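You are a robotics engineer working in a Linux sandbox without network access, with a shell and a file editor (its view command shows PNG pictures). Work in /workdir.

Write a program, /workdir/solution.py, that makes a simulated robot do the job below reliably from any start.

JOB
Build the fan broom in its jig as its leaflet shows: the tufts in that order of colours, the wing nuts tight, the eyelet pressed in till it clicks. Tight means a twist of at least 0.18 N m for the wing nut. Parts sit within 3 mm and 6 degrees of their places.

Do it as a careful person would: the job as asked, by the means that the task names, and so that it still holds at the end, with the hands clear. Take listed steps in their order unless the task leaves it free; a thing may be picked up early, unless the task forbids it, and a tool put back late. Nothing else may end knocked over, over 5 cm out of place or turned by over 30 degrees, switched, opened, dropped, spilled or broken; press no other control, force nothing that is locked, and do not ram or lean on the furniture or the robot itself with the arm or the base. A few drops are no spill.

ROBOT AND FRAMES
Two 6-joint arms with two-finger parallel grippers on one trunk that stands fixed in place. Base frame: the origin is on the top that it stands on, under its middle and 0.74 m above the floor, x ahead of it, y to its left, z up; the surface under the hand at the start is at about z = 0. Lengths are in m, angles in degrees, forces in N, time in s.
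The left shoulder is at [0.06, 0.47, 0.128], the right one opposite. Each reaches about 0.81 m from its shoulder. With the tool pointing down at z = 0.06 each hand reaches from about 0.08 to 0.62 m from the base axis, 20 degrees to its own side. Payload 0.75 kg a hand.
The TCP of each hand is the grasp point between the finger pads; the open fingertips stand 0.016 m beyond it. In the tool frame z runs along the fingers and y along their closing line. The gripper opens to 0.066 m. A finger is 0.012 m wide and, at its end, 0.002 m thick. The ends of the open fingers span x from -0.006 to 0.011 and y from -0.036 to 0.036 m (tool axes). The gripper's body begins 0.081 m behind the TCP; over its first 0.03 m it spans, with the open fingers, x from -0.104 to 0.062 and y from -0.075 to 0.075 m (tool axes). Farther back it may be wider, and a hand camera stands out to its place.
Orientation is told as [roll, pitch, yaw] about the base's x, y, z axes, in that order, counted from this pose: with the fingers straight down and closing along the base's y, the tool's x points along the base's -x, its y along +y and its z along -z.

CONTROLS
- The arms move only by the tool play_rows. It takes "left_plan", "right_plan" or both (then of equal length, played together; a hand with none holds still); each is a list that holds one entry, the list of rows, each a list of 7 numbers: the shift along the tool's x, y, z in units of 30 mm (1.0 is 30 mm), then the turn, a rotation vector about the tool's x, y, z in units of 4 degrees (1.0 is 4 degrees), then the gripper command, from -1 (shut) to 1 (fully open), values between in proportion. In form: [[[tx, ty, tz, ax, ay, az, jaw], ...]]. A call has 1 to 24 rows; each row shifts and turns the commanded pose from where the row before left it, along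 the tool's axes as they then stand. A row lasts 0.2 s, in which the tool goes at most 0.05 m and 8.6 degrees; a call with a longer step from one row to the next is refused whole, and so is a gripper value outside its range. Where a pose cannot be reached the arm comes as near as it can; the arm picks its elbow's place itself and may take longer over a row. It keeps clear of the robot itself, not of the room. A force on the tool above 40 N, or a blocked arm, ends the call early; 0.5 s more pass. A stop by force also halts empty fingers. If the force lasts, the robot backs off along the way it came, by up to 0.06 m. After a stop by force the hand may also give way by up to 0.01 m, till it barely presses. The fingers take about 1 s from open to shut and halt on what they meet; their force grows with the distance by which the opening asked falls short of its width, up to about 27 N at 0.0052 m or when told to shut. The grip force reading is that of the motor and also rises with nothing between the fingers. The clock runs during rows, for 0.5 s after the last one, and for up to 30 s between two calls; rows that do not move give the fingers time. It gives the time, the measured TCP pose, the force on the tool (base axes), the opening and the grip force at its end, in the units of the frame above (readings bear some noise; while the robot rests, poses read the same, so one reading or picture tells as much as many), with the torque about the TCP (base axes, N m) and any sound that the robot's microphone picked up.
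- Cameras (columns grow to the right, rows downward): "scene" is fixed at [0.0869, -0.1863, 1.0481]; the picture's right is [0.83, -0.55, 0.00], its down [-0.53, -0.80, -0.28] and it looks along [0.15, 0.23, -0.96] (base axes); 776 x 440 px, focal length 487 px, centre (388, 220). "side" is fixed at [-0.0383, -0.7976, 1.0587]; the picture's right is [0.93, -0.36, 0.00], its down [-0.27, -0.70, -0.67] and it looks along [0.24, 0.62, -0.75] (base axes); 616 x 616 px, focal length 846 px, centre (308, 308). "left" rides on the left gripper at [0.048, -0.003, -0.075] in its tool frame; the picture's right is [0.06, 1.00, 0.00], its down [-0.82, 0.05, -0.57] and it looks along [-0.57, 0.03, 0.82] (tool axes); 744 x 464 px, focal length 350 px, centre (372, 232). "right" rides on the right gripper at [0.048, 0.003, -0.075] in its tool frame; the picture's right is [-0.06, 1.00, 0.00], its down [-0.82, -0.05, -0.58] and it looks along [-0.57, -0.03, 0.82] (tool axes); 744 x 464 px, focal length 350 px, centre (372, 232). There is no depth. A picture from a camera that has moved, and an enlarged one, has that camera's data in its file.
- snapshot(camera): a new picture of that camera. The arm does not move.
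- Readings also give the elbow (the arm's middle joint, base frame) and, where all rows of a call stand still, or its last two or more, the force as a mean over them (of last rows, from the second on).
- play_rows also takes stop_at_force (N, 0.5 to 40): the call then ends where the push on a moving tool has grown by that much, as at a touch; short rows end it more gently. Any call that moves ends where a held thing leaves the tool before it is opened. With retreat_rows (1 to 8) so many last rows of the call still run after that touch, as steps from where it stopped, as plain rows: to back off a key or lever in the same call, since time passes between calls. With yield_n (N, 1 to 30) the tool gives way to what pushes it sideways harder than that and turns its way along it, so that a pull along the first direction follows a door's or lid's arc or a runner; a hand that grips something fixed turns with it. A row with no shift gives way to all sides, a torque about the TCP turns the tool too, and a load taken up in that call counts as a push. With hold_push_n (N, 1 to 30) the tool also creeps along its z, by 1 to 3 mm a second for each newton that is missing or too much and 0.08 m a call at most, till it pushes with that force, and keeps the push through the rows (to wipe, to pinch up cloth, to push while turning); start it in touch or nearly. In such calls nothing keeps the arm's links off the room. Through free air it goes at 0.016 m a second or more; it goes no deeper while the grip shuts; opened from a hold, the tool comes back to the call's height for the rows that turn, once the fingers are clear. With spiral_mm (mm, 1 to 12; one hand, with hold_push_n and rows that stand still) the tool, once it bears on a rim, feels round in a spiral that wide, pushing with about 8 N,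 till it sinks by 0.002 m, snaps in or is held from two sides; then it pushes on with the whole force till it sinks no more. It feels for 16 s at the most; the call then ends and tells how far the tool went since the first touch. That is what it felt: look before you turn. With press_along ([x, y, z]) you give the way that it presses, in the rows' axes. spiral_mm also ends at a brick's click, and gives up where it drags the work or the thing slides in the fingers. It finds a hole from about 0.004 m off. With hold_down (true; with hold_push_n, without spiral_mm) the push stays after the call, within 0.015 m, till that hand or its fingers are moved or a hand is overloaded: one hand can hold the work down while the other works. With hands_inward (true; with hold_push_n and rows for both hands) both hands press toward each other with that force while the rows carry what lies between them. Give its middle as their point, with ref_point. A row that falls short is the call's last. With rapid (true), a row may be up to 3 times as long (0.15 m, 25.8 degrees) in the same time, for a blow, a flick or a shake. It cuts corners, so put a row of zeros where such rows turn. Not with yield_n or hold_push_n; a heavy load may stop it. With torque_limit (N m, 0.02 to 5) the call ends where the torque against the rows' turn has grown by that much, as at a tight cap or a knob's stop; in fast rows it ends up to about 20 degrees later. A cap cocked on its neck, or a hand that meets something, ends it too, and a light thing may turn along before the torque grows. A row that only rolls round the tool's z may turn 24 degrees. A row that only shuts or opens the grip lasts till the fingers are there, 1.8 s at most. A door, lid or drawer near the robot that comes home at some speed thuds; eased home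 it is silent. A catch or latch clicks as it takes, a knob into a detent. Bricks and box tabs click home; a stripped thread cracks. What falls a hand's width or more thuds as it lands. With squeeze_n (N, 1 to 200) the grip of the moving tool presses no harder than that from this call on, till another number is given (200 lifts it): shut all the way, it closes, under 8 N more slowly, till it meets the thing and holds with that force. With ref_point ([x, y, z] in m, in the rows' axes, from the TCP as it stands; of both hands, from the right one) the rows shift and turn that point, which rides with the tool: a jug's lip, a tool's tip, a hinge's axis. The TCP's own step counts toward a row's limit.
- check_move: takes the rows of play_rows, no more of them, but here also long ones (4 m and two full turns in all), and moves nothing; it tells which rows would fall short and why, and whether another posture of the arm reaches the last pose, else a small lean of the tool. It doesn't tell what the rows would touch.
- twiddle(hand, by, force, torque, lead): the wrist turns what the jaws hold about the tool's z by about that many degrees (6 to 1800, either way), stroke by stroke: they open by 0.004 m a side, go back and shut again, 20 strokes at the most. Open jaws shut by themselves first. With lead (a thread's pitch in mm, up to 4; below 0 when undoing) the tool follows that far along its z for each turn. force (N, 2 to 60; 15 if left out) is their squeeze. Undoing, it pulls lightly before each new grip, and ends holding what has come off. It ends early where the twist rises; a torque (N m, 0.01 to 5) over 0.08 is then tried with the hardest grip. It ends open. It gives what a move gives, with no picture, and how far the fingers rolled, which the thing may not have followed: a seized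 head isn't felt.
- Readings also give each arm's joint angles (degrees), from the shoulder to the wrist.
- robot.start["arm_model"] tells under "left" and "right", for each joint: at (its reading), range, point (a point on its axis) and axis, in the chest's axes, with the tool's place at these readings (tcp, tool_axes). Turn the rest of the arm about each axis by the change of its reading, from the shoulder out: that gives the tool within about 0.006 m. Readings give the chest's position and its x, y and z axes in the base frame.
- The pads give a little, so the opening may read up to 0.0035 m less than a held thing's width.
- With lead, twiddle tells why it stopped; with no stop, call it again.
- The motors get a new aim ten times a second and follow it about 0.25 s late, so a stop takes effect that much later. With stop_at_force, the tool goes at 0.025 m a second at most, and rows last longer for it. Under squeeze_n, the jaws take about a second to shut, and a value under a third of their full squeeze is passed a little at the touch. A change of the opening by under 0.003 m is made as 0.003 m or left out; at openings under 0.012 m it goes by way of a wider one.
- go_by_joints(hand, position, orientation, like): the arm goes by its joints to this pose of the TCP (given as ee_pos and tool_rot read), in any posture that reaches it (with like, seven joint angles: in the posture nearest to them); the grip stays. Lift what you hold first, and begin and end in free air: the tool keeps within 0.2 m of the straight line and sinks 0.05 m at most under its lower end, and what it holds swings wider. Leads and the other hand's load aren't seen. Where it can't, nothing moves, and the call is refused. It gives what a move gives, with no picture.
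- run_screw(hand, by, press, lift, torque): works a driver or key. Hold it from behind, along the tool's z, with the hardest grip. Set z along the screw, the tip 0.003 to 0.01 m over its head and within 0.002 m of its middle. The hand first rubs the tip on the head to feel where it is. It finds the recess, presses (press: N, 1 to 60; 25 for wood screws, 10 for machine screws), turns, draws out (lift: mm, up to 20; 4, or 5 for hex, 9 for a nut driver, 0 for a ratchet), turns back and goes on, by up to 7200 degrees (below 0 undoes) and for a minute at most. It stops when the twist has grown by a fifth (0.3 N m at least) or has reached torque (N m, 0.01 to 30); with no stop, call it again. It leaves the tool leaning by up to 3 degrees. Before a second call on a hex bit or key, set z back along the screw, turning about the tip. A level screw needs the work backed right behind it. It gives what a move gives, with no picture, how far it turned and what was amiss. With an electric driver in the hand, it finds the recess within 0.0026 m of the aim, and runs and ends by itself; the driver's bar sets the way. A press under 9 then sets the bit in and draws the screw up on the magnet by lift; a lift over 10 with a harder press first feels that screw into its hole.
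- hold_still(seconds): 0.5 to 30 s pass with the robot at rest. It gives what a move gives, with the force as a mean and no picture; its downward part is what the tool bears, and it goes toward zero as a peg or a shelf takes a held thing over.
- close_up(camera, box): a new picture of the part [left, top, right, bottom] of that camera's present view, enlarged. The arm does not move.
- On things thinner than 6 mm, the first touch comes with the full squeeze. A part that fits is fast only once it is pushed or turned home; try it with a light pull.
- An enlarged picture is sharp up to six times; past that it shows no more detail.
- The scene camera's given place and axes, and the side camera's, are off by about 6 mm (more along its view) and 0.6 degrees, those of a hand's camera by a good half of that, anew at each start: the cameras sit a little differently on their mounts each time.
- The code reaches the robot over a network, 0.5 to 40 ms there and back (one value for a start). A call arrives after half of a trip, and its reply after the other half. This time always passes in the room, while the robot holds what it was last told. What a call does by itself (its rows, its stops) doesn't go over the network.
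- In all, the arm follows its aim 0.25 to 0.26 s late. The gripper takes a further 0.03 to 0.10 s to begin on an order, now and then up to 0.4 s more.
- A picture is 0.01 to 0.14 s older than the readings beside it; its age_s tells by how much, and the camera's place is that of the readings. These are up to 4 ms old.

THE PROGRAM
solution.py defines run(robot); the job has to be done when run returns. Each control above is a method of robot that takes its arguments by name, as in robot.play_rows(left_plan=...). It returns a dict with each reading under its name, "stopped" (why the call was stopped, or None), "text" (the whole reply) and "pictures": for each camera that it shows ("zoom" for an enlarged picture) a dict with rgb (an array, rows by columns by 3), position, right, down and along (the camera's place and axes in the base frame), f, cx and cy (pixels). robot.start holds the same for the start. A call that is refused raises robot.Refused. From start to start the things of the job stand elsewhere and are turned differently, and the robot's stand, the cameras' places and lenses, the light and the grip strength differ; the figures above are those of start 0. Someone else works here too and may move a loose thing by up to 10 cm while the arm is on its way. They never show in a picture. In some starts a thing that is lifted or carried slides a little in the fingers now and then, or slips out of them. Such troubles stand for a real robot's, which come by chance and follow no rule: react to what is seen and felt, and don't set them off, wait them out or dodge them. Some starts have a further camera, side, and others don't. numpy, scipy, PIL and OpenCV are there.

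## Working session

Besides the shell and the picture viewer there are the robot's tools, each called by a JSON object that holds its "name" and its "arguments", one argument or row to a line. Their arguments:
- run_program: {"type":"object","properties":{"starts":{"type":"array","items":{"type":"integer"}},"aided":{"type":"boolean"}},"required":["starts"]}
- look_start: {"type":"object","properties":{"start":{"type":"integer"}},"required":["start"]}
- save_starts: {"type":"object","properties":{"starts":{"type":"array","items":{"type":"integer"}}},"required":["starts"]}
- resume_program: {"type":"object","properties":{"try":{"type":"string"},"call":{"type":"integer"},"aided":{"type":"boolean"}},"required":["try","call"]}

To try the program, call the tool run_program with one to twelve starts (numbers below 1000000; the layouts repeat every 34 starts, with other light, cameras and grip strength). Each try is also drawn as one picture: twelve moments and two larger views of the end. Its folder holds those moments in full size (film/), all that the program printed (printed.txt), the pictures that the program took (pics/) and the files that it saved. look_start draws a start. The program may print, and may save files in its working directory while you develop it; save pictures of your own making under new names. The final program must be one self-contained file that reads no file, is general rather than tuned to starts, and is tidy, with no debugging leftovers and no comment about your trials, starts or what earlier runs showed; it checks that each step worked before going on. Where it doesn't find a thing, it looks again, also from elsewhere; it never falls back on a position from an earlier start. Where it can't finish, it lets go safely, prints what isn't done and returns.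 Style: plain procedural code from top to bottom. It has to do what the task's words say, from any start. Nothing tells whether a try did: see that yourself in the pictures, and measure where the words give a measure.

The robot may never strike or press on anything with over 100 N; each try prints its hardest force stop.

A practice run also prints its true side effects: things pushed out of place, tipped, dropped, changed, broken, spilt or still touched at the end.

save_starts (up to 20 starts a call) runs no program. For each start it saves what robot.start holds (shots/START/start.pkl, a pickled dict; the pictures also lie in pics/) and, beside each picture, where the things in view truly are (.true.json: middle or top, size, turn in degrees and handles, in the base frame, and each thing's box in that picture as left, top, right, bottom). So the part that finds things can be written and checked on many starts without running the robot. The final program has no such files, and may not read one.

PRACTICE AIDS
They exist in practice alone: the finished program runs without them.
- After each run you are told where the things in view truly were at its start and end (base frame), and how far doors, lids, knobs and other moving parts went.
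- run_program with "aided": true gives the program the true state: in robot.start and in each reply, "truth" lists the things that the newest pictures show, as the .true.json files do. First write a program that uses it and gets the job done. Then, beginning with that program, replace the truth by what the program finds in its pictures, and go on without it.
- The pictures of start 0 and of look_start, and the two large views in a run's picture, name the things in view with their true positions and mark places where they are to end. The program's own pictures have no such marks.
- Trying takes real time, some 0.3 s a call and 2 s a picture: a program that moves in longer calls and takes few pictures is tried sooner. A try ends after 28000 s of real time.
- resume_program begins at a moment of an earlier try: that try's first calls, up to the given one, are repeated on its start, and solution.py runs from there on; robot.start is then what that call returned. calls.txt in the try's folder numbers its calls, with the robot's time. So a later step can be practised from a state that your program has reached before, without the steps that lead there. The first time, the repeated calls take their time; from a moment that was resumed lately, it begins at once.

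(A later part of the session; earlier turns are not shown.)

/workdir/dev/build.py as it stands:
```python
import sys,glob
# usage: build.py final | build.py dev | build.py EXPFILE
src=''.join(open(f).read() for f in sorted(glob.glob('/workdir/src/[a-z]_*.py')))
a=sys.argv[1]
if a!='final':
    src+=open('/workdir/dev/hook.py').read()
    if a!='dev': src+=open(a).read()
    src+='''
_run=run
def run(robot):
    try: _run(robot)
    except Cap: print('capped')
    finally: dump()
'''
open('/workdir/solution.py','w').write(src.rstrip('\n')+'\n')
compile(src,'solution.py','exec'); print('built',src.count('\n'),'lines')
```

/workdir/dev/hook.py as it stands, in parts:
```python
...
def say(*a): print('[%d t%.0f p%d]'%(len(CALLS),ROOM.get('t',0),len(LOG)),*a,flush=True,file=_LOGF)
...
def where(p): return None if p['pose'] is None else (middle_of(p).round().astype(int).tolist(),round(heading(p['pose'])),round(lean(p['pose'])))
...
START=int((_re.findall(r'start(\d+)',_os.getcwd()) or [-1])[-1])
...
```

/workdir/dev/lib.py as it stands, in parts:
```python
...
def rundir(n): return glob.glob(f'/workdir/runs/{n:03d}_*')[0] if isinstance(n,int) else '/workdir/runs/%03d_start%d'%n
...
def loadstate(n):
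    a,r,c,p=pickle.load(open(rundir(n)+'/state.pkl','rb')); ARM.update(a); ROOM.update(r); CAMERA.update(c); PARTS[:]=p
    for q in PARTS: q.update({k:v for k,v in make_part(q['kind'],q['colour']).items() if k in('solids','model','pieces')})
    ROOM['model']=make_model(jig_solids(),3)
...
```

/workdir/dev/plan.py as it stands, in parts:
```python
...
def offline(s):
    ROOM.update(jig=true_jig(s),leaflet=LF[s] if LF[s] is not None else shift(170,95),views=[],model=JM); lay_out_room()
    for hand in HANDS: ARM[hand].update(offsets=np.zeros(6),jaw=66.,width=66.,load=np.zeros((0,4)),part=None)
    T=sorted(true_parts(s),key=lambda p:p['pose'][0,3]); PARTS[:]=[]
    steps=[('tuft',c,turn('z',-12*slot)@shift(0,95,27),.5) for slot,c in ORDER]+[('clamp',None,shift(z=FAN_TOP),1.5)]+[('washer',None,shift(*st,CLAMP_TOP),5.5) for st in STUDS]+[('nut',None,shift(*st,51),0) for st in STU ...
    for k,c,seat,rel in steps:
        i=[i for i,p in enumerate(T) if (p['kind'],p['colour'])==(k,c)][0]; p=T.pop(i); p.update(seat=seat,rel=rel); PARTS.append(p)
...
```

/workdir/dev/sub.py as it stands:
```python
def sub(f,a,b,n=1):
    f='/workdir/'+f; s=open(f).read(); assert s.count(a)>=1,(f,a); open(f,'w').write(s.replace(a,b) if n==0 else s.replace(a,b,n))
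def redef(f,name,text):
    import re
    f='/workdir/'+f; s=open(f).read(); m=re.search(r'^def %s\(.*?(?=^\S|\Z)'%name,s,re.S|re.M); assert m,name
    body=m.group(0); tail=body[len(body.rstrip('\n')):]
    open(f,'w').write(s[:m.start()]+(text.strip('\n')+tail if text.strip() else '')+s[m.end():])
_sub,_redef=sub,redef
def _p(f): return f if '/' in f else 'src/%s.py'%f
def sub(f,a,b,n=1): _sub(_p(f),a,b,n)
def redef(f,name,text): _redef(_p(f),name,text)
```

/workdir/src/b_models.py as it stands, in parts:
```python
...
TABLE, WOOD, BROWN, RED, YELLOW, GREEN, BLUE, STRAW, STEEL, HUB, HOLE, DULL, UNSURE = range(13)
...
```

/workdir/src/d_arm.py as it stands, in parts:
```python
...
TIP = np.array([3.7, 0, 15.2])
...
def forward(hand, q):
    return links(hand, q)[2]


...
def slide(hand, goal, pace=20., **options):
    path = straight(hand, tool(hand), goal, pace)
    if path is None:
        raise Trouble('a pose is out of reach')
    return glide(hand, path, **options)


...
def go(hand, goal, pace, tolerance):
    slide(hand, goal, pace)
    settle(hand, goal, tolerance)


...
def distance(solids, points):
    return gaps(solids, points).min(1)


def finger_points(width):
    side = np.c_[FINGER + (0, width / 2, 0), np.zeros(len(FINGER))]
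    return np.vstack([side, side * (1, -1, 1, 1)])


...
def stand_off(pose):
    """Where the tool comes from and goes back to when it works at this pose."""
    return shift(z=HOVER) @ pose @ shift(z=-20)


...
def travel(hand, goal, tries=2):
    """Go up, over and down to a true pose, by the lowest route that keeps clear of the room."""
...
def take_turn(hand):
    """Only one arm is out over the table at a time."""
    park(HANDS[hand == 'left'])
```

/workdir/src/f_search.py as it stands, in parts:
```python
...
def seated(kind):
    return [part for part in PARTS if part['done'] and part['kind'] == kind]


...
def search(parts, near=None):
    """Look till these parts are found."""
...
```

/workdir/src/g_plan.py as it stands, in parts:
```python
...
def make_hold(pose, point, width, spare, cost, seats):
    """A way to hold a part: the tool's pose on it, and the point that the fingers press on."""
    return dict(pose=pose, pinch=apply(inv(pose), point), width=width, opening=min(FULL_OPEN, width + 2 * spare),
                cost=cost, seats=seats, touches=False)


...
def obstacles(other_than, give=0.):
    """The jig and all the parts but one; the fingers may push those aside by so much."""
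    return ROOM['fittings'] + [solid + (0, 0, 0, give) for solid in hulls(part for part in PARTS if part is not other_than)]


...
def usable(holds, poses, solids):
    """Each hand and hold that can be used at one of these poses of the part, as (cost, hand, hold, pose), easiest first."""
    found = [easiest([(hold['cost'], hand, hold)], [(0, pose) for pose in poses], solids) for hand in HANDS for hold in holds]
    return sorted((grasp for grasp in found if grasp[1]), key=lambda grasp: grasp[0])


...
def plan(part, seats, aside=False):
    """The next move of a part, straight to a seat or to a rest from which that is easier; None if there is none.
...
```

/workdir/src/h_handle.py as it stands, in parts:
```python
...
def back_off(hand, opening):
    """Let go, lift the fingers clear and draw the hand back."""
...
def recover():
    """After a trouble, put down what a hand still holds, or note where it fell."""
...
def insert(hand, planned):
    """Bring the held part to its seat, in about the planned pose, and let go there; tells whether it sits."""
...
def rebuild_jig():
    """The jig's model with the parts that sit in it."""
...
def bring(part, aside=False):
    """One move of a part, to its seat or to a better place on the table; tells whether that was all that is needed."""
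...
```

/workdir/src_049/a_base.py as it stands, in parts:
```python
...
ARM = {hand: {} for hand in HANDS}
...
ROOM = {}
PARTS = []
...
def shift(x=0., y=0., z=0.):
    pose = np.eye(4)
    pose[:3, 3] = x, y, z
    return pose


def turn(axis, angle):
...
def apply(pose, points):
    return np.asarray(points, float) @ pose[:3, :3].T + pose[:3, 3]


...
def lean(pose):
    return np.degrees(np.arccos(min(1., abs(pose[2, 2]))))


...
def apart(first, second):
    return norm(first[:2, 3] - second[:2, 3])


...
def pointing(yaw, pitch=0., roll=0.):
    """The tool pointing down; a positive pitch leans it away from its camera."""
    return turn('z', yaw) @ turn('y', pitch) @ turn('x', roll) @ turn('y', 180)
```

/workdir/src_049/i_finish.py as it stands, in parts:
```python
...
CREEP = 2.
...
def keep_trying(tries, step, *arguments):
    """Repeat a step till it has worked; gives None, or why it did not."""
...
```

```bash
cd /workdir; grep -h "stray_tufts\|WATCH\|push_in\|loosen\|tighten\|plan =====\|TROUBLE" runs/049_start42/log.txt | cut -c1-210 | sed -n '15,100p'
```

```text
[661 t492 p105] stray_tufts [0.3, 0.3, 0.3, 0.3, 0.8, 0.3, inf, -0.2, 0.3, -0.2, -0.2, 0.3, inf, -0.7]
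[672 t492 p105] plan ===== clamp ([286, -436, 4], 40, 0) right seat w56/66 lean 0,0 cost 1
[739 t553 p119] stray_tufts [-0.2, -0.2, -0.2, -0.7, 0.3, -0.2, inf, -0.2, -0.2, -0.2, -0.7, 0.3, -0.2, -0.7]
[739 t553 p119] plan ===== washer ([472, -304, 13], 0, 0) right seat w22/34 lean 7,7 cost 3
[798 t607 p133] stray_tufts [-0.7, -0.2, -0.2, -0.7, -0.2, -0.2, inf, -0.7, -0.2, -0.7, -0.7, 0.3, -0.7, -0.7]
[798 t607 p133] plan ===== washer ([469, -254, 13], 0, 0) right seat w22/34 lean 0,0 cost 2
[859 t659 p147] stray_tufts [-0.2, -0.2, -0.2, -0.2, 0.3, -0.2, inf, -0.7, -0.2, -0.7, -0.7, 0.3, -0.7, -0.7]
[859 t659 p147] plan ===== washer ([468, -200, 13], 0, 0) right seat w22/34 lean 0,0 cost 2
[899 t693 p155] WATCH [('clamp', [0, 1], -91.0)] ['play_rows', 'play', 'sink']
[919 t711 p161] stray_tufts [-0.2, 0.3, -0.2, -0.2, 0.8, 0.3, inf, -0.7, -0.2, -0.7, -0.7, 0.3, -0.7, -0.7]
[987 t711 p161] plan ===== nut ([196, -91, 7], -177, 90) right rest [  90. -190.] w10/16 lean 34,47 cost 20 cpu 6.0
[1016 t752 p166] plan ===== nut ([88, -189, 10], 137, 0) right seat w14/28 lean 4,4 cost 1
[1054 t795 p173] WATCH [(3, [2, 4], 'r4.4'), ('clamp', [1, 1], -91.0)] ['play_rows', 'play', 'sink']
[1084 t824 p182] stray_tufts [-0.2, 0.3, 0.3, -0.2, 0.8, -0.2, inf, -0.7, -0.2, -0.7, -0.7, 0.3, -0.2, 3.8, -0.2, 0.3, 0.3, -0.2, 0.3, inf, 3.8] ASTRAY [(6, np.float64(4.2))] cpu 2.7
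[1094 t837 p183] WATCH [(3, [0, 6], 'r4.9'), ('clamp', [0, 1], -90.0)] ['play_rows', 'play', 'jaws']
[1095 t839 p183] WATCH [(-3, [-1, -1], 'r-0.2', 'tilt1'), (2, [-1, 0], 'r-0.4', 'tilt1'), (1, [-1, 1], 'r0.8', 'tilt1'), (0, [-1, 0], 'r0.0', 'tilt1'), (-1, [0, 1], 'r1.0', 'tilt1'), (3, [-1, 5], 'r3.5', 'tilt1
[1096 t840 p183] WATCH [(-1, [0, 0], 'r0.0'), ('clamp', [0, 0], -90.0, 'tilt1'), ('broom', [0, 0], -90.0)] ['play_rows', 'play', 'glide']
[1097 t840 p183] WATCH [(3, [-1, 5], 'r3.5'), ('clamp', [0, 1], -90.0)] ['play_rows', 'play', 'jaws']
[1100 t843 p183] push_in 4.2 w 66.0
[1118 t862 p189] stray_tufts [-0.2, -0.2, -0.2, -0.7, 0.3, -0.2, inf, -0.2, -0.2, -0.2, -0.7, 0.3, -0.7, 3.3, -0.2, 0.3, -0.2, inf, 0.3, inf, 2.8] ASTRAY [(6, np.float64(3.2))] cpu 2.3
[1125 t872 p190] WATCH [('clamp', [0, 0], -90.0)] ['play_rows', 'play', 'glide']
[1128 t874 p190] WATCH [('clamp', [0, 1], -90.0)] ['play_rows', 'play', 'jaws']
[1129 t876 p190] WATCH [(3, [-1, 5], 'r3.5', 'tilt1'), ('clamp', [-1, 0], -90.0, 'tilt1'), ('broom', [0, 0], -90.0, 'tilt1')] ['play_rows', 'play', 'glide']
[1130 t876 p190] WATCH [(1, [-1, 0], 'r-0.2'), ('clamp', [-1, 0], -90.0, 'tilt1'), ('broom', [0, 0], -90.0)] ['play_rows', 'play', 'glide']
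[1131 t877 p190] WATCH [(3, [-1, 4], 'r2.6'), ('clamp', [0, 0], -90.0)] ['play_rows', 'play', 'jaws']
[1134 t880 p190] push_in 3.2 w 66.0
[1152 t899 p196] stray_tufts [-0.2, -0.2, -0.2, -0.7, 0.3, -0.2, inf, -0.7, -0.2, -0.2, -0.7, 0.3, -0.7, 2.3, -0.2, -0.2, -0.7, inf, -0.2, inf, 2.3] ASTRAY [(6, np.float64(2.7))] cpu 2.2
[1163 t913 p197] WATCH [(1, [-1, 1], 'r0.8', 'tilt1'), (3, [-2, 4], 'r2.1', 'tilt1'), ('clamp', [-1, 0], -90.0, 'tilt2'), ('broom', [0, 0], -90.0, 'tilt1')] ['play_rows', 'play', 'glide']
[1164 t914 p197] WATCH [(1, [-1, 0], 'r-0.2'), ('broom', [0, 0], -90.0)] ['play_rows', 'play', 'glide']
[1165 t914 p197] WATCH [(3, [-2, 4], 'r2.1'), ('clamp', [-1, 0], -90.0)] ['play_rows', 'play', 'jaws']
[1168 t917 p197] push_in 2.7 w 66.0
[1186 t936 p203] stray_tufts [-0.7, -0.2, -0.7, -0.7, -0.2, -0.2, inf, -0.2, 0.3, -0.2, -0.7, 0.3, -0.2, 1.8, -0.2, 0.3, -0.2, inf, 0.3, inf, 1.3] cpu 2.7
[1197 t951 p205] WATCH [(2, [-1, 1], 'r0.5'), ('clamp', [-1, 1], -90.0)] ['play_rows', 'roll', 'tighten']
[1204 t964 p205] WATCH [('clamp', [0, 1], -90.0)] ['play_rows', 'roll', 'tighten']
[1214 t978 p205] WATCH [('broom', [1, 0], -90.0)] ['play_rows', 'roll', 'tighten']
[1221 t991 p205] WATCH [(-3, [0, 0], 'r0.0')] ['play_rows', 'roll', 'tighten']
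[1231 t1006 p205] WATCH [(0, [-1, 1], 'r1.0'), (3, [-1, 5], 'r3.5')] ['play_rows', 'roll', 'tighten']
[1238 t1020 p205] WATCH [('broom', [0, 0], -90.0)] ['play_rows', 'roll', 'tighten']
[1245 t1034 p205] WATCH [(0, [0, 0], 'r0.0'), ('clamp', [1, 1], -91.0)] ['play_rows', 'roll', 'tighten']
[1261 t1062 p205] WATCH [('clamp', [1, 2], -91.0), ('broom', [0, 1], -91.0)] ['play_rows', 'roll', 'tighten']
[1268 t1076 p205] WATCH [('clamp', [1, 1], -91.0), ('broom', [0, 0], -91.0)] ['play_rows', 'roll', 'tighten']
[1289 t1117 p205] WATCH [(2, [0, 2], 'r1.8'), (1, [0, 2], 'r2.0'), (-2, [1, 1], 'r0.5'), ('clamp', [1, 2], -91.0), ('broom', [0, 1], -91.0)] ['play_rows', 'roll', 'tighten']
[1290 t1117 p205] STOP stopped in row 21 (right hand): the torque grew by the amount asked; the commanded pose is now the measured on ['play_rows', 'roll', 'tighten']
[1296 t1127 p205] WATCH [(3, [0, 6], 'r4.9')] ['play_rows', 'roll', 'feels_tight']
[1302 t1133 p205] WATCH [(3, [-1, 6], 'r4.3'), ('clamp', [1, 2], -91.0), ('broom', [0, 1], -91.0)] ['resync', 'play_rows', 'roll']
[1303 t1134 p205] WATCH [('clamp', [1, 2], -91.0), ('broom', [0, 1], -91.0)] ['play_rows', 'roll', 'tighten']
[1311 t1140 p207] tighten True cpu 4.2
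[1329 t1162 p213] stray_tufts [-0.2, -0.7, 0.3, -0.7, 0.8, -0.2, inf, -0.7, -0.7, -0.2, -1.2, 0.8, -0.7, 2.3, -0.2, -0.2, -0.2, inf, 0.8, inf, 2.3] ASTRAY [(6, np.float64(2.7))] cpu 3.2
[1344 t1185 p215] WATCH [(-3, [-3, -2], 'r0.1'), (2, [-2, 2], 'r1.0'), (1, [-3, 1], 'r0.4'), (0, [-3, 0], 'r0.0'), (-1, [-3, -1], 'r-0.4'), (-2, [-2, -1], 'r-0.1'), (3, [-2, 6], 'r3.7'), ('clamp', [0, 1], -90.0
[1349 t1189 p215] loosen ([425, -60, 56], 1, 0) [([418, -64, 55], 103.0, 0, [0.045, 0.065])] cpu 2.7
[1357 t1201 p216] WATCH [(3, [-1, 5], 'r3.5')] ['play_rows', 'play', 'jaws']
[1358 t1202 p216] WATCH [(3, [-2, 3], 'r1.3'), ('clamp', [-2, -1], -89.0, 'tilt1'), ('broom', [-1, 0], -90.0)] ['play_rows', 'play', 'glide']
[1359 t1203 p216] WATCH [('clamp', [-2, 0], -90.0, 'tilt1')] ['play_rows', 'play', 'glide']
[1360 t1204 p216] WATCH [('clamp', [-1, 0], -90.0)] ['play_rows', 'play', 'jaws']
[1363 t1206 p216] push_in 2.7 w 66.0
[1381 t1226 p222] stray_tufts [-0.2, -0.7, 0.3, -0.7, 1.8, -0.7, inf, -0.7, -0.7, 0.3, -1.2, 1.8, -1.2, 1.3, 0.3, -0.2, 0.8, inf, 1.8, inf, 1.3] ASTRAY [(4, np.float64(2.2))] cpu 2.6
[1391 t1244 p223] WATCH [('clamp', [-1, -1], -90.0, 'tilt1'), ('broom', [0, 0], -90.0)] ['play_rows', 'play', 'jaws']
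[1393 t1245 p223] WATCH [(2, [-4, 3], 'r1.1', 'tilt2'), ('clamp', [-1, 0], -89.0, 'tilt1')] ['play_rows', 'play', 'glide']
[1397 t1249 p223] push_in 2.2 w 66.0
[1409 t1262 p227] stray_tufts [-0.2, -0.2, 0.8, -0.2, 1.8, -0.2, inf, -0.7, -0.7, -0.2, -0.7, 1.3, inf, 0.8] cpu 2.3
[1422 t1286 p229] WATCH [(-3, [-2, 0], 'r1.2'), (2, [-1, 4], 'r3.2', 'tilt1'), (1, [-1, 3], 'r2.7'), (0, [-2, 1], 'r1.0'), (-1, [-2, 1], 'r1.4'), (-2, [-1, 1], 'r1.3'), (3, [0, 4], 'r3.2'), ('clamp', [0, 2], -9
[1423 t1286 p229] STOP stopped in row 15 (right hand): the torque grew by the amount asked; the commanded pose is now the measured on ['play_rows', 'roll', 'tighten']
[1427 t1296 p229] WATCH [(0, [-1, 2], 'r2.0')] ['play_rows', 'roll', 'feels_tight']
[1428 t1296 p229] WATCH [(1, [-1, 2], 'r1.7'), (0, [-1, 1], 'r1.0'), ('clamp', [0, 2], -90.0), ('broom', [0, 2], -91.0)] ['resync', 'play_rows', 'roll']
[1429 t1297 p229] WATCH [(1, [-1, 3], 'r2.7'), (0, [-1, 2], 'r2.0'), ('clamp', [0, 2], -90.0), ('broom', [0, 2], -91.0)] ['play_rows', 'roll', 'feels_tight']
[1449 t1316 p231] tighten True cpu 3.4
[1467 t1338 p237] stray_tufts [-0.7, -1.2, -0.2, -0.7, 1.8, -0.7, inf, -1.2, -1.2, -0.7, -0.7, 1.3, -0.7, 1.3, -0.2, -0.2, -0.2, -0.2, 1.8, inf, 1.3] ASTRAY [(4, np.float64(2.0))] cpu 2.3
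[1481 t1359 p239] WATCH [(-3, [-3, -2], 'r0.1'), (2, [-2, 3], 'r1.9'), (1, [-3, 1], 'r0.4'), (0, [-3, 0], 'r0.0'), (-1, [-4, -1], 'r-0.1'), (-2, [-2, -1], 'r-0.1'), ('clamp', [0, 1], -90.0), ('broom', [1, 0], -
[1486 t1363 p239] loosen ([424, -61, 58], 172, 0) [([418, -64, 55], 94.0, 0, [0.045, 0.065])]
[1498 t1382 p240] WATCH [(2, [-4, 4], 'r2.0', 'tilt1'), (3, [-2, 5], 'r2.9'), ('clamp', [-1, 1], -90.0, 'tilt1'), ('broom', [0, 0], -90.0)] ['play_rows', 'play', 'jaws']
[1501 t1385 p240] WATCH [(2, [-3, 3], 'r1.5')] ['play_rows', 'play', 'jaws']
[1504 t1388 p240] push_in 2.0 w 65.4
[1522 t1409 p246] stray_tufts [-0.2, -0.2, 0.3, -0.2, 2.3, -0.2, inf, -0.7, -0.7, -0.7, -0.7, 1.3, inf, 0.8, 0.3, -0.2, 0.3, inf, 2.8, inf, 1.8] ASTRAY [(4, np.float64(2.0))] cpu 3.4
[1533 t1422 p247] WATCH [(3, [-1, 3], 'r1.8'), ('clamp', [-1, 0], -90.0, 'tilt1')] ['play_rows', 'play', 'glide']
[1538 t1426 p247] push_in 2.0 w 65.7
[1550 t1439 p251] stray_tufts [0.3, 0.3, 0.3, 0.3, 1.8, 0.3, inf, 0.3, 0.3, -0.2, 0.3, 1.3, inf, 1.3]
[1563 t1464 p253] WATCH [(-3, [-2, 0], 'r1.2'), (2, [-1, 4], 'r3.2', 'tilt1'), (1, [-1, 2], 'r1.7'), (0, [-1, 1], 'r1.0'), (-1, [-2, 1], 'r1.4'), (-2, [-1, 0], 'r0.4'), (3, [0, 4], 'r3.2'), ('clamp', [0, 2], -9
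[1564 t1464 p253] STOP stopped in row 15 (right hand): the torque grew by the amount asked; the commanded pose is now the measured on ['play_rows', 'roll', 'tighten']
[1568 t1473 p253] WATCH [(-2, [0, 1], 'r0.9'), ('clamp', [1, 2], -91.0)] ['play_rows', 'roll', 'feels_tight']
[1569 t1474 p253] WATCH [('clamp', [0, 2], -91.0)] ['resync', 'play_rows', 'roll']
[1574 t1479 p253] WATCH [('clamp', [1, 2], -91.0)] ['play_rows', 'roll', 'feels_tight']
[1584 t1486 p255] tighten True cpu 2.9
[1602 t1507 p261] stray_tufts [-0.7, -0.7, 0.3, -0.7, 1.8, -0.7, inf, -0.7, -0.7, -0.2, -0.7, 1.8, -0.7, 1.3, -0.7, -0.2, -0.2, inf, 1.8, inf, 0.8] ASTRAY [(4, np.float64(2.2))]
[1617 t1529 p263] WATCH [(-3, [-3, -2], 'r0.1'), (1, [-3, 2], 'r1.3'), (0, [-3, 0], 'r0.0'), (-1, [-4, 0], 'r0.8'), (-2, [-2, -1], 'r-0.1'), ('clamp', [0, 1], -90.0), ('broom', [1, 0], -90.0)] ['play_rows', 'ro
[1622 t1533 p263] loosen ([424, -61, 57], 171, 0) [([418, -64, 55], 93.0, 0, [0.045, 0.065])]
[1635 t1554 p264] WATCH [(2, [-2, 2], 'r1.0', 'tilt2'), (-1, [-3, -1], 'r-0.4'), (3, [0, 2], 'r1.6'), ('clamp', [0, 0], -90.0, 'tilt1')] ['play_rows', 'play', 'glide']
```

```bash
cd /workdir; cat dev/calls.py; cat > /tmp/t.py <<'EOF'
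C=pickle.load(open(rundir((49,42))+'/calls.pkl','rb')); loadstate((49,42)); J=ROOM['jig']
for a,b,slot in((1090,1098,3),(1125,1132,3),(1160,1166,3),(1355,1361,3),(1390,1395,2),(1496,1502,2),(1531,1536,2)):
    S=J@turn('z',-12*slot)@shift(0,94.5,27)
    for i in range(a,b):
        c=C[i]
        for h in c[3]:
            q,s=c[2][h]; T=forward(h,q+ARM[h]['offsets']); U=forward(h,s+ARM[h]['offsets'])
            print(i+1,h[0],c[6][2:4],'tip',apply(inv(S)@T,TIP).round(1),'cmd',apply(inv(S)@U,TIP).round(1),'F',(S[:3,:3].T@np.array(c[5][h][:3])).round(0),'lean %.0f'%lean(T))
    print()
EOF
dev/py < /tmp/t.py
```

```text
exec(open('/workdir/dev/lib.py').read())
run=(int(sys.argv[1]),int(sys.argv[2])); a,b=int(sys.argv[3]),int(sys.argv[4]); h=sys.argv[5]
loadstate(run); C=pickle.load(open(rundir(run)+'/calls.pkl','rb')); off=ARM[h]['offsets']
p0=apply(forward(h,C[a][2][h][0]+off),TIP); r=p0-shoulder(h); r[2]=0; r/=norm(r); B=np.array([r,np.cross((0,0,1),r),(0,0,1)])
for i in range(a,b):
    c=C[i]
    if not c[3] and c[0]!='go_by_joints': continue
    q,s=c[2][h]; print(i+1,c[6][2:5],'rtz',(B@(apply(forward(h,q+off),TIP)-p0)).round(1),'cmd-read',(s-q).round(2),'F',(B@c[5][h][:3]).round())
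print(q.round())
1091 r ['glide', 'settle'] tip [ 1.5 54.  -3. ] cmd [ 3.  54.7  2.4] F [-0.  2.  3.] lean 10
1092 r ['glide', 'settle'] tip [ 1.3 53.8 -3.5] cmd [ 1.8 56.9 20.3] F [ 1. 12. -4.] lean 10
1093 r ['glide', 'settle'] tip [ 1.5 54.2 -3.3] cmd [ 3.7 56.6 19.7] F [-1. 21. -2.] lean 10
1094 r ['glide', 'relax'] tip [ 1.6 54.3 -3. ] cmd [ 1.8 58.8 13.3] F [-0.  6. -1.] lean 10
1095 r ['jaws', 'close_on'] tip [ 2.3 55.1 -2.6] cmd [ 1.8 58.8 13.3] F [0. 6. 1.] lean 11
1096 r ['glide', 'slide'] tip [ 1.8 54.1  0.3] cmd [ 3.  53.8 20.7] F [ 1. 27. -2.] lean 12
1097 r ['glide', 'relax'] tip [ 1.9 54.2 -0. ] cmd [ 2.  58.6 16.8] F [ 0.  5. -2.] lean 12
1098 r ['jaws', 'back_off'] tip [ 2.1 54.6  0. ] cmd [ 2.  58.6 16.8] F [-0.  6. -0.] lean 12

1126 r ['glide', 'settle'] tip [ 2.  52.7  0.1] cmd [ 1.1 54.2  9.9] F [1. 5. 3.] lean 10
1127 r ['glide', 'settle'] tip [ 2.2 53.2 -0.7] cmd [ 2.3 53.4  2.7] F [0. 2. 5.] lean 10
1128 r ['glide', 'relax'] tip [ 1.8 52.9  0.7] cmd [ 2.5 57.7 15.9] F [ -1. -10.  -1.] lean 10
1129 r ['jaws', 'close_on'] tip [ 2.  53.1  0.9] cmd [ 2.5 57.7 15.9] F [ 1. -7.  0.] lean 10
1130 r ['glide', 'slide'] tip [ 1.5 52.3  3.4] cmd [ 2.7 52.7 24.2] F [ 2. 25. -1.] lean 11
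1131 r ['glide', 'relax'] tip [ 1.7 52.3  3.4] cmd [ 1.8 56.7 19.9] F [-0.  3. -1.] lean 11
1132 r ['jaws', 'back_off'] tip [ 1.9 52.3  3.5] cmd [ 1.8 56.7 19.9] F [ 0.  3. -0.] lean 11

1161 r ['glide', 'settle'] tip [ 1.9 53.2  0.2] cmd [ 2.  50.4 -2.9] F [ 0. 12.  9.] lean 11
1162 r ['glide', 'relax'] tip [ 1.7 52.6  1.5] cmd [ 2.2 57.7 16.8] F [-0.  2.  1.] lean 10
1163 r ['jaws', 'close_on'] tip [ 2.  53.   1.6] cmd [ 2.2 57.7 16.8] F [-0.  5. -0.] lean 11
1164 r ['glide', 'slide'] tip [ 1.9 52.5  3.9] cmd [ 2.6 53.  24.8] F [ 1. 27. -2.] lean 12
1165 r ['glide', 'relax'] tip [ 1.8 52.4  4. ] cmd [ 2.1 56.8 20.3] F [-1.  5. -0.] lean 12
1166 r ['jaws', 'back_off'] tip [ 2.  52.4  4. ] cmd [ 2.1 56.8 20.3] F [ 0.  4. -0.] lean 11

1356 r ['glide', 'settle'] tip [ 1.4 51.9 -2.5] cmd [-0.3 53.8  2.7] F [1. 2. 3.] lean 10
1357 r ['glide', 'relax'] tip [ 1.1 52.  -3. ] cmd [ 1.7 56.4 14.1] F [0. 6. 1.] lean 10
1358 r ['jaws', 'close_on'] tip [ 1.9 51.8 -3.3] cmd [ 1.7 56.4 14.1] F [ 0. 12. -0.] lean 10
1359 r ['glide', 'slide'] tip [ 1.4 49.6 -3.3] cmd [ 2.5 52.1 19.9] F [ 1. 21. -4.] lean 11
1360 r ['glide', 'relax'] tip [ 1.6 49.5 -3.4] cmd [ 1.7 54.2 13.1] F [ 0. 14.  2.] lean 11
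1361 r ['jaws', 'back_off'] tip [ 2.  49.6 -4.1] cmd [ 1.7 54.2 13.1] F [ 1. 14.  0.] lean 11

1391 l ['glide', 'relax'] tip [-0.4 49.3 -3.3] cmd [ 4.  46.6 13.9] F [ 2. -1. -0.] lean 13
1392 l ['jaws', 'close_on'] tip [-0.5 49.1 -3.2] cmd [ 4.  46.6 13.9] F [ 1. -0. -0.] lean 13
1393 l ['glide', 'slide'] tip [-0.5 49.1 -3.2] cmd [ 2.6 41.9  6.2] F [-16.  10.   0.] lean 12
1394 l ['glide', 'relax'] tip [-1.3 49.5 -2.9] cmd [ 3.5 46.9 13. ] F [-3.  1.  0.] lean 12
1395 l ['jaws', 'back_off'] tip [-1.3 49.4 -2.8] cmd [ 3.5 46.9 13. ] F [ 3. -1. -2.] lean 12

1497 l ['glide', 'settle'] tip [-1.2 50.  -4.1] cmd [ 7.3 47.9 23.3] F [ 0. -0. -5.] lean 13
1498 l ['glide', 'relax'] tip [-1.  49.9 -5.1] cmd [ 2.9 47.8 12.1] F [10. -5.  0.] lean 13
1499 l ['jaws', 'close_on'] tip [-1.7 50.7 -5.8] cmd [ 2.9 47.8 12.1] F [-4.  3. -0.] lean 13
1500 l ['glide', 'slide'] tip [-1.4 50.5 -5.7] cmd [ 1.4 43.7  3.5] F [-13.   8.  -0.] lean 12
1501 l ['glide', 'relax'] tip [-1.  50.2 -5.8] cmd [ 2.7 48.2 10.5] F [ 8. -5.  3.] lean 12
1502 l ['jaws', 'back_off'] tip [-1.1 50.2 -5.8] cmd [ 2.7 48.2 10.5] F [ 3. -1.  1.] lean 12

1532 l ['glide', 'relax'] tip [ 0.1 49.2 -3.4] cmd [ 3.6 47.3 12.6] F [ 5. -3.  0.] lean 13
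1533 l ['jaws', 'close_on'] tip [-0.9 49.2 -3.4] cmd [ 3.6 47.3 12.6] F [-4. -0.  0.] lean 13
1534 l ['glide', 'slide'] tip [-0.3 48.7 -3.4] cmd [ 2.2 42.3  6. ] F [-10.   7.   2.] lean 12
1535 l ['glide', 'relax'] tip [-0.7 48.9 -2.9] cmd [ 3.8 46.4 12.9] F [-3.  2.  0.] lean 12
1536 l ['jaws', 'back_off'] tip [ 0.4 48.3 -2.5] cmd [ 3.8 46.4 12.9] F [ 4. -2.  0.] lean 13
```

```bash
cd /workdir; cat > /tmp/e3.py <<'EOF'
import sys; sys.path.insert(0,'/workdir/dev')
from sub import sub, redef
redef('i_finish','push_in','''
def straw_pushes():
    """Ways to stand the shut fingers 5 mm beyond the end of a tuft's straw."""
    for yaw, pitch, roll in itertools.product((0, 180), range(-32, 33, 8), range(-32, 33, 8)):
        pose = shift(z=-5) @ pointing(yaw, pitch, roll) @ shift(*-TIP)
        points = apply(pose, finger_points(0)[:, :3])
        yield make_hold(shift(y=STRAW_END + 5 - points[points[:, 2] < 7, 1].min()) @ pose, (0, STRAW_END, 0), 0, 0, 0., False)


def push_in(part):
    """Push on the straw of a tuft that has crept outward, till it is back at the end of its slot."""
    crept = ROOM['jig'] @ part['seat'] @ shift(y=part['off'])
    for _, hand, push, _ in usable(list(straw_pushes()), [crept], obstacles(part))[:1]:
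        take_turn(hand)
        ARM[hand]['jaw'] = 0.
        travel(hand, stand_off(crept @ push['pose']))
        go(hand, crept @ push['pose'], 10, 1.5)
        slide(hand, crept @ shift(y=-part['off'] - 7 - 2 * part['pushes']) @ push['pose'], 2)
        slide(hand, crept @ push['pose'], 6)
        back_off(hand, 0)
''')
sub('i_finish',"CREEP = 2.\n","CREEP, STRAW_END = 2., 167.\n")
sub('i_finish',"""    return [part for part in tufts if (CREEP <= part['off'] < np.inf or part['off'] < -4) and part['pushes'] < 4]""",
"""    allowed = CREEP + .5 * any(nut['fast'] for nut in seated('nut'))
    return [part for part in tufts if (allowed <= part['off'] < np.inf or part['off'] < -4) and part['pushes'] < 4]""")
EOF
python3 /tmp/e3.py; cat > /tmp/t.py <<'EOF'
exec(open('/workdir/dev/plan.py').read().split("if __name__")[0])
P=list(straw_pushes())
for s in range(34):
    offline(s)
    for p in PARTS[:14]: p['pose']=ROOM['jig']@p['seat']; p['done']=True
    o=[]
    for p in PARTS[:7]:
        if s>3 and p['colour']!=GREEN: continue
        u=usable(P,[p['pose']@shift(y=4)],obstacles(p))
        o.append('%s%.0f(%d)'%(u[0][1][0],u[0][0],lean(u[0][3]@u[0][2]['pose'])) if u else 'NONE')
    print(s,*o,end=' | ')
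EOF
time dev/py < /tmp/t.py
```

```text
0 l0(0) l0(0) l0(0) l0(0) l1(7) l0(0) l1(11) | 1 l0(0) l0(0) l0(0) l0(0) l1(7) l0(0) l3(15) | 2 l0(0) l0(0) l0(0) l0(0) l1(7) l0(0) l2(15) | 3 l0(0) l0(0) l0(0) l0(0) l1(7) l0(0) l5(28) | 4 l0(0) l1(15) | 5 l0(0) l2(15) | 6 l0(0) l3(15) | 7 l0(0) l2(15) | 8 l0(0) l1(15) | 9 l0(0) l2(15) | 10 l0(0) l2(15) | 11 l0(0) l2(15) | 12 l0(0) l3(15) | 13 l0(0) l2(15) | 14 l0(0) l1(7) | 15 l0(0) l1(15) | 16 l0(0) l1(15) | 17 l0(0) l3(24) | 18 l0(0) l1(7) | 19 l0(0) l1(7) | 20 l0(0) l1(15) | 21 l0(0) l2(24) | 22 l0(0) l3(15) | 23 l0(0) l2(15) | 24 l0(0) l2(15) | 25 l0(0) l2(15) | 26 l0(0) l2(15) | 27 l0(0) l2(15) | 28 l0(0) l2(15) | 29 l0(0) l3(11) | 30 l0(0) l3(15) | 31 l0(0) l2(15) | 32 l0(0) l1(15) | 33 l0(0) l1(15) | 
real	0m13.668s
user	0m13.571s
sys	0m0.044s
```

```bash
cd /workdir; cat > exp/hem.py <<'EOF'
CAP_REAL=800
def build():
    search(PARTS)
    if START>=68:
        for i in (6,0,7):
            p=PARTS[i]; seat=p['seat']
            if i<7: p['seat']=seat@shift(y=8)
            try: keep_trying(2,bring,p)
            finally: p['seat']=seat
            if p['pose'] is not None and apart(p['pose'],ROOM['jig']@seat)<12: p['done']=True
            rebuild_jig()
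        keep_trying(4,mend_tufts)
        return 'test'
    nuts=[p for p in PARTS if p['kind']=='nut' and p['pose'] is not None]
    gap=lambda p:distance(obstacles(p),apply(p['pose'],p['model']['corners'])).min()
    for part in sorted(nuts,key=gap)[:2]:
        if gap(part)>20: continue
        say('HEMMED',gap(part),where(part))
        for k in range(6):
            try:
                recover()
                if part['pose'] is not None and lean(part['pose'])<20: say('UPRIGHT after',k); break
                bring(part,True)
            except Trouble as e: say('TROUBLE',e)
    return 'test'
EOF
python3 dev/build.py exp/hem.py
```

```text
built 2420 lines
```

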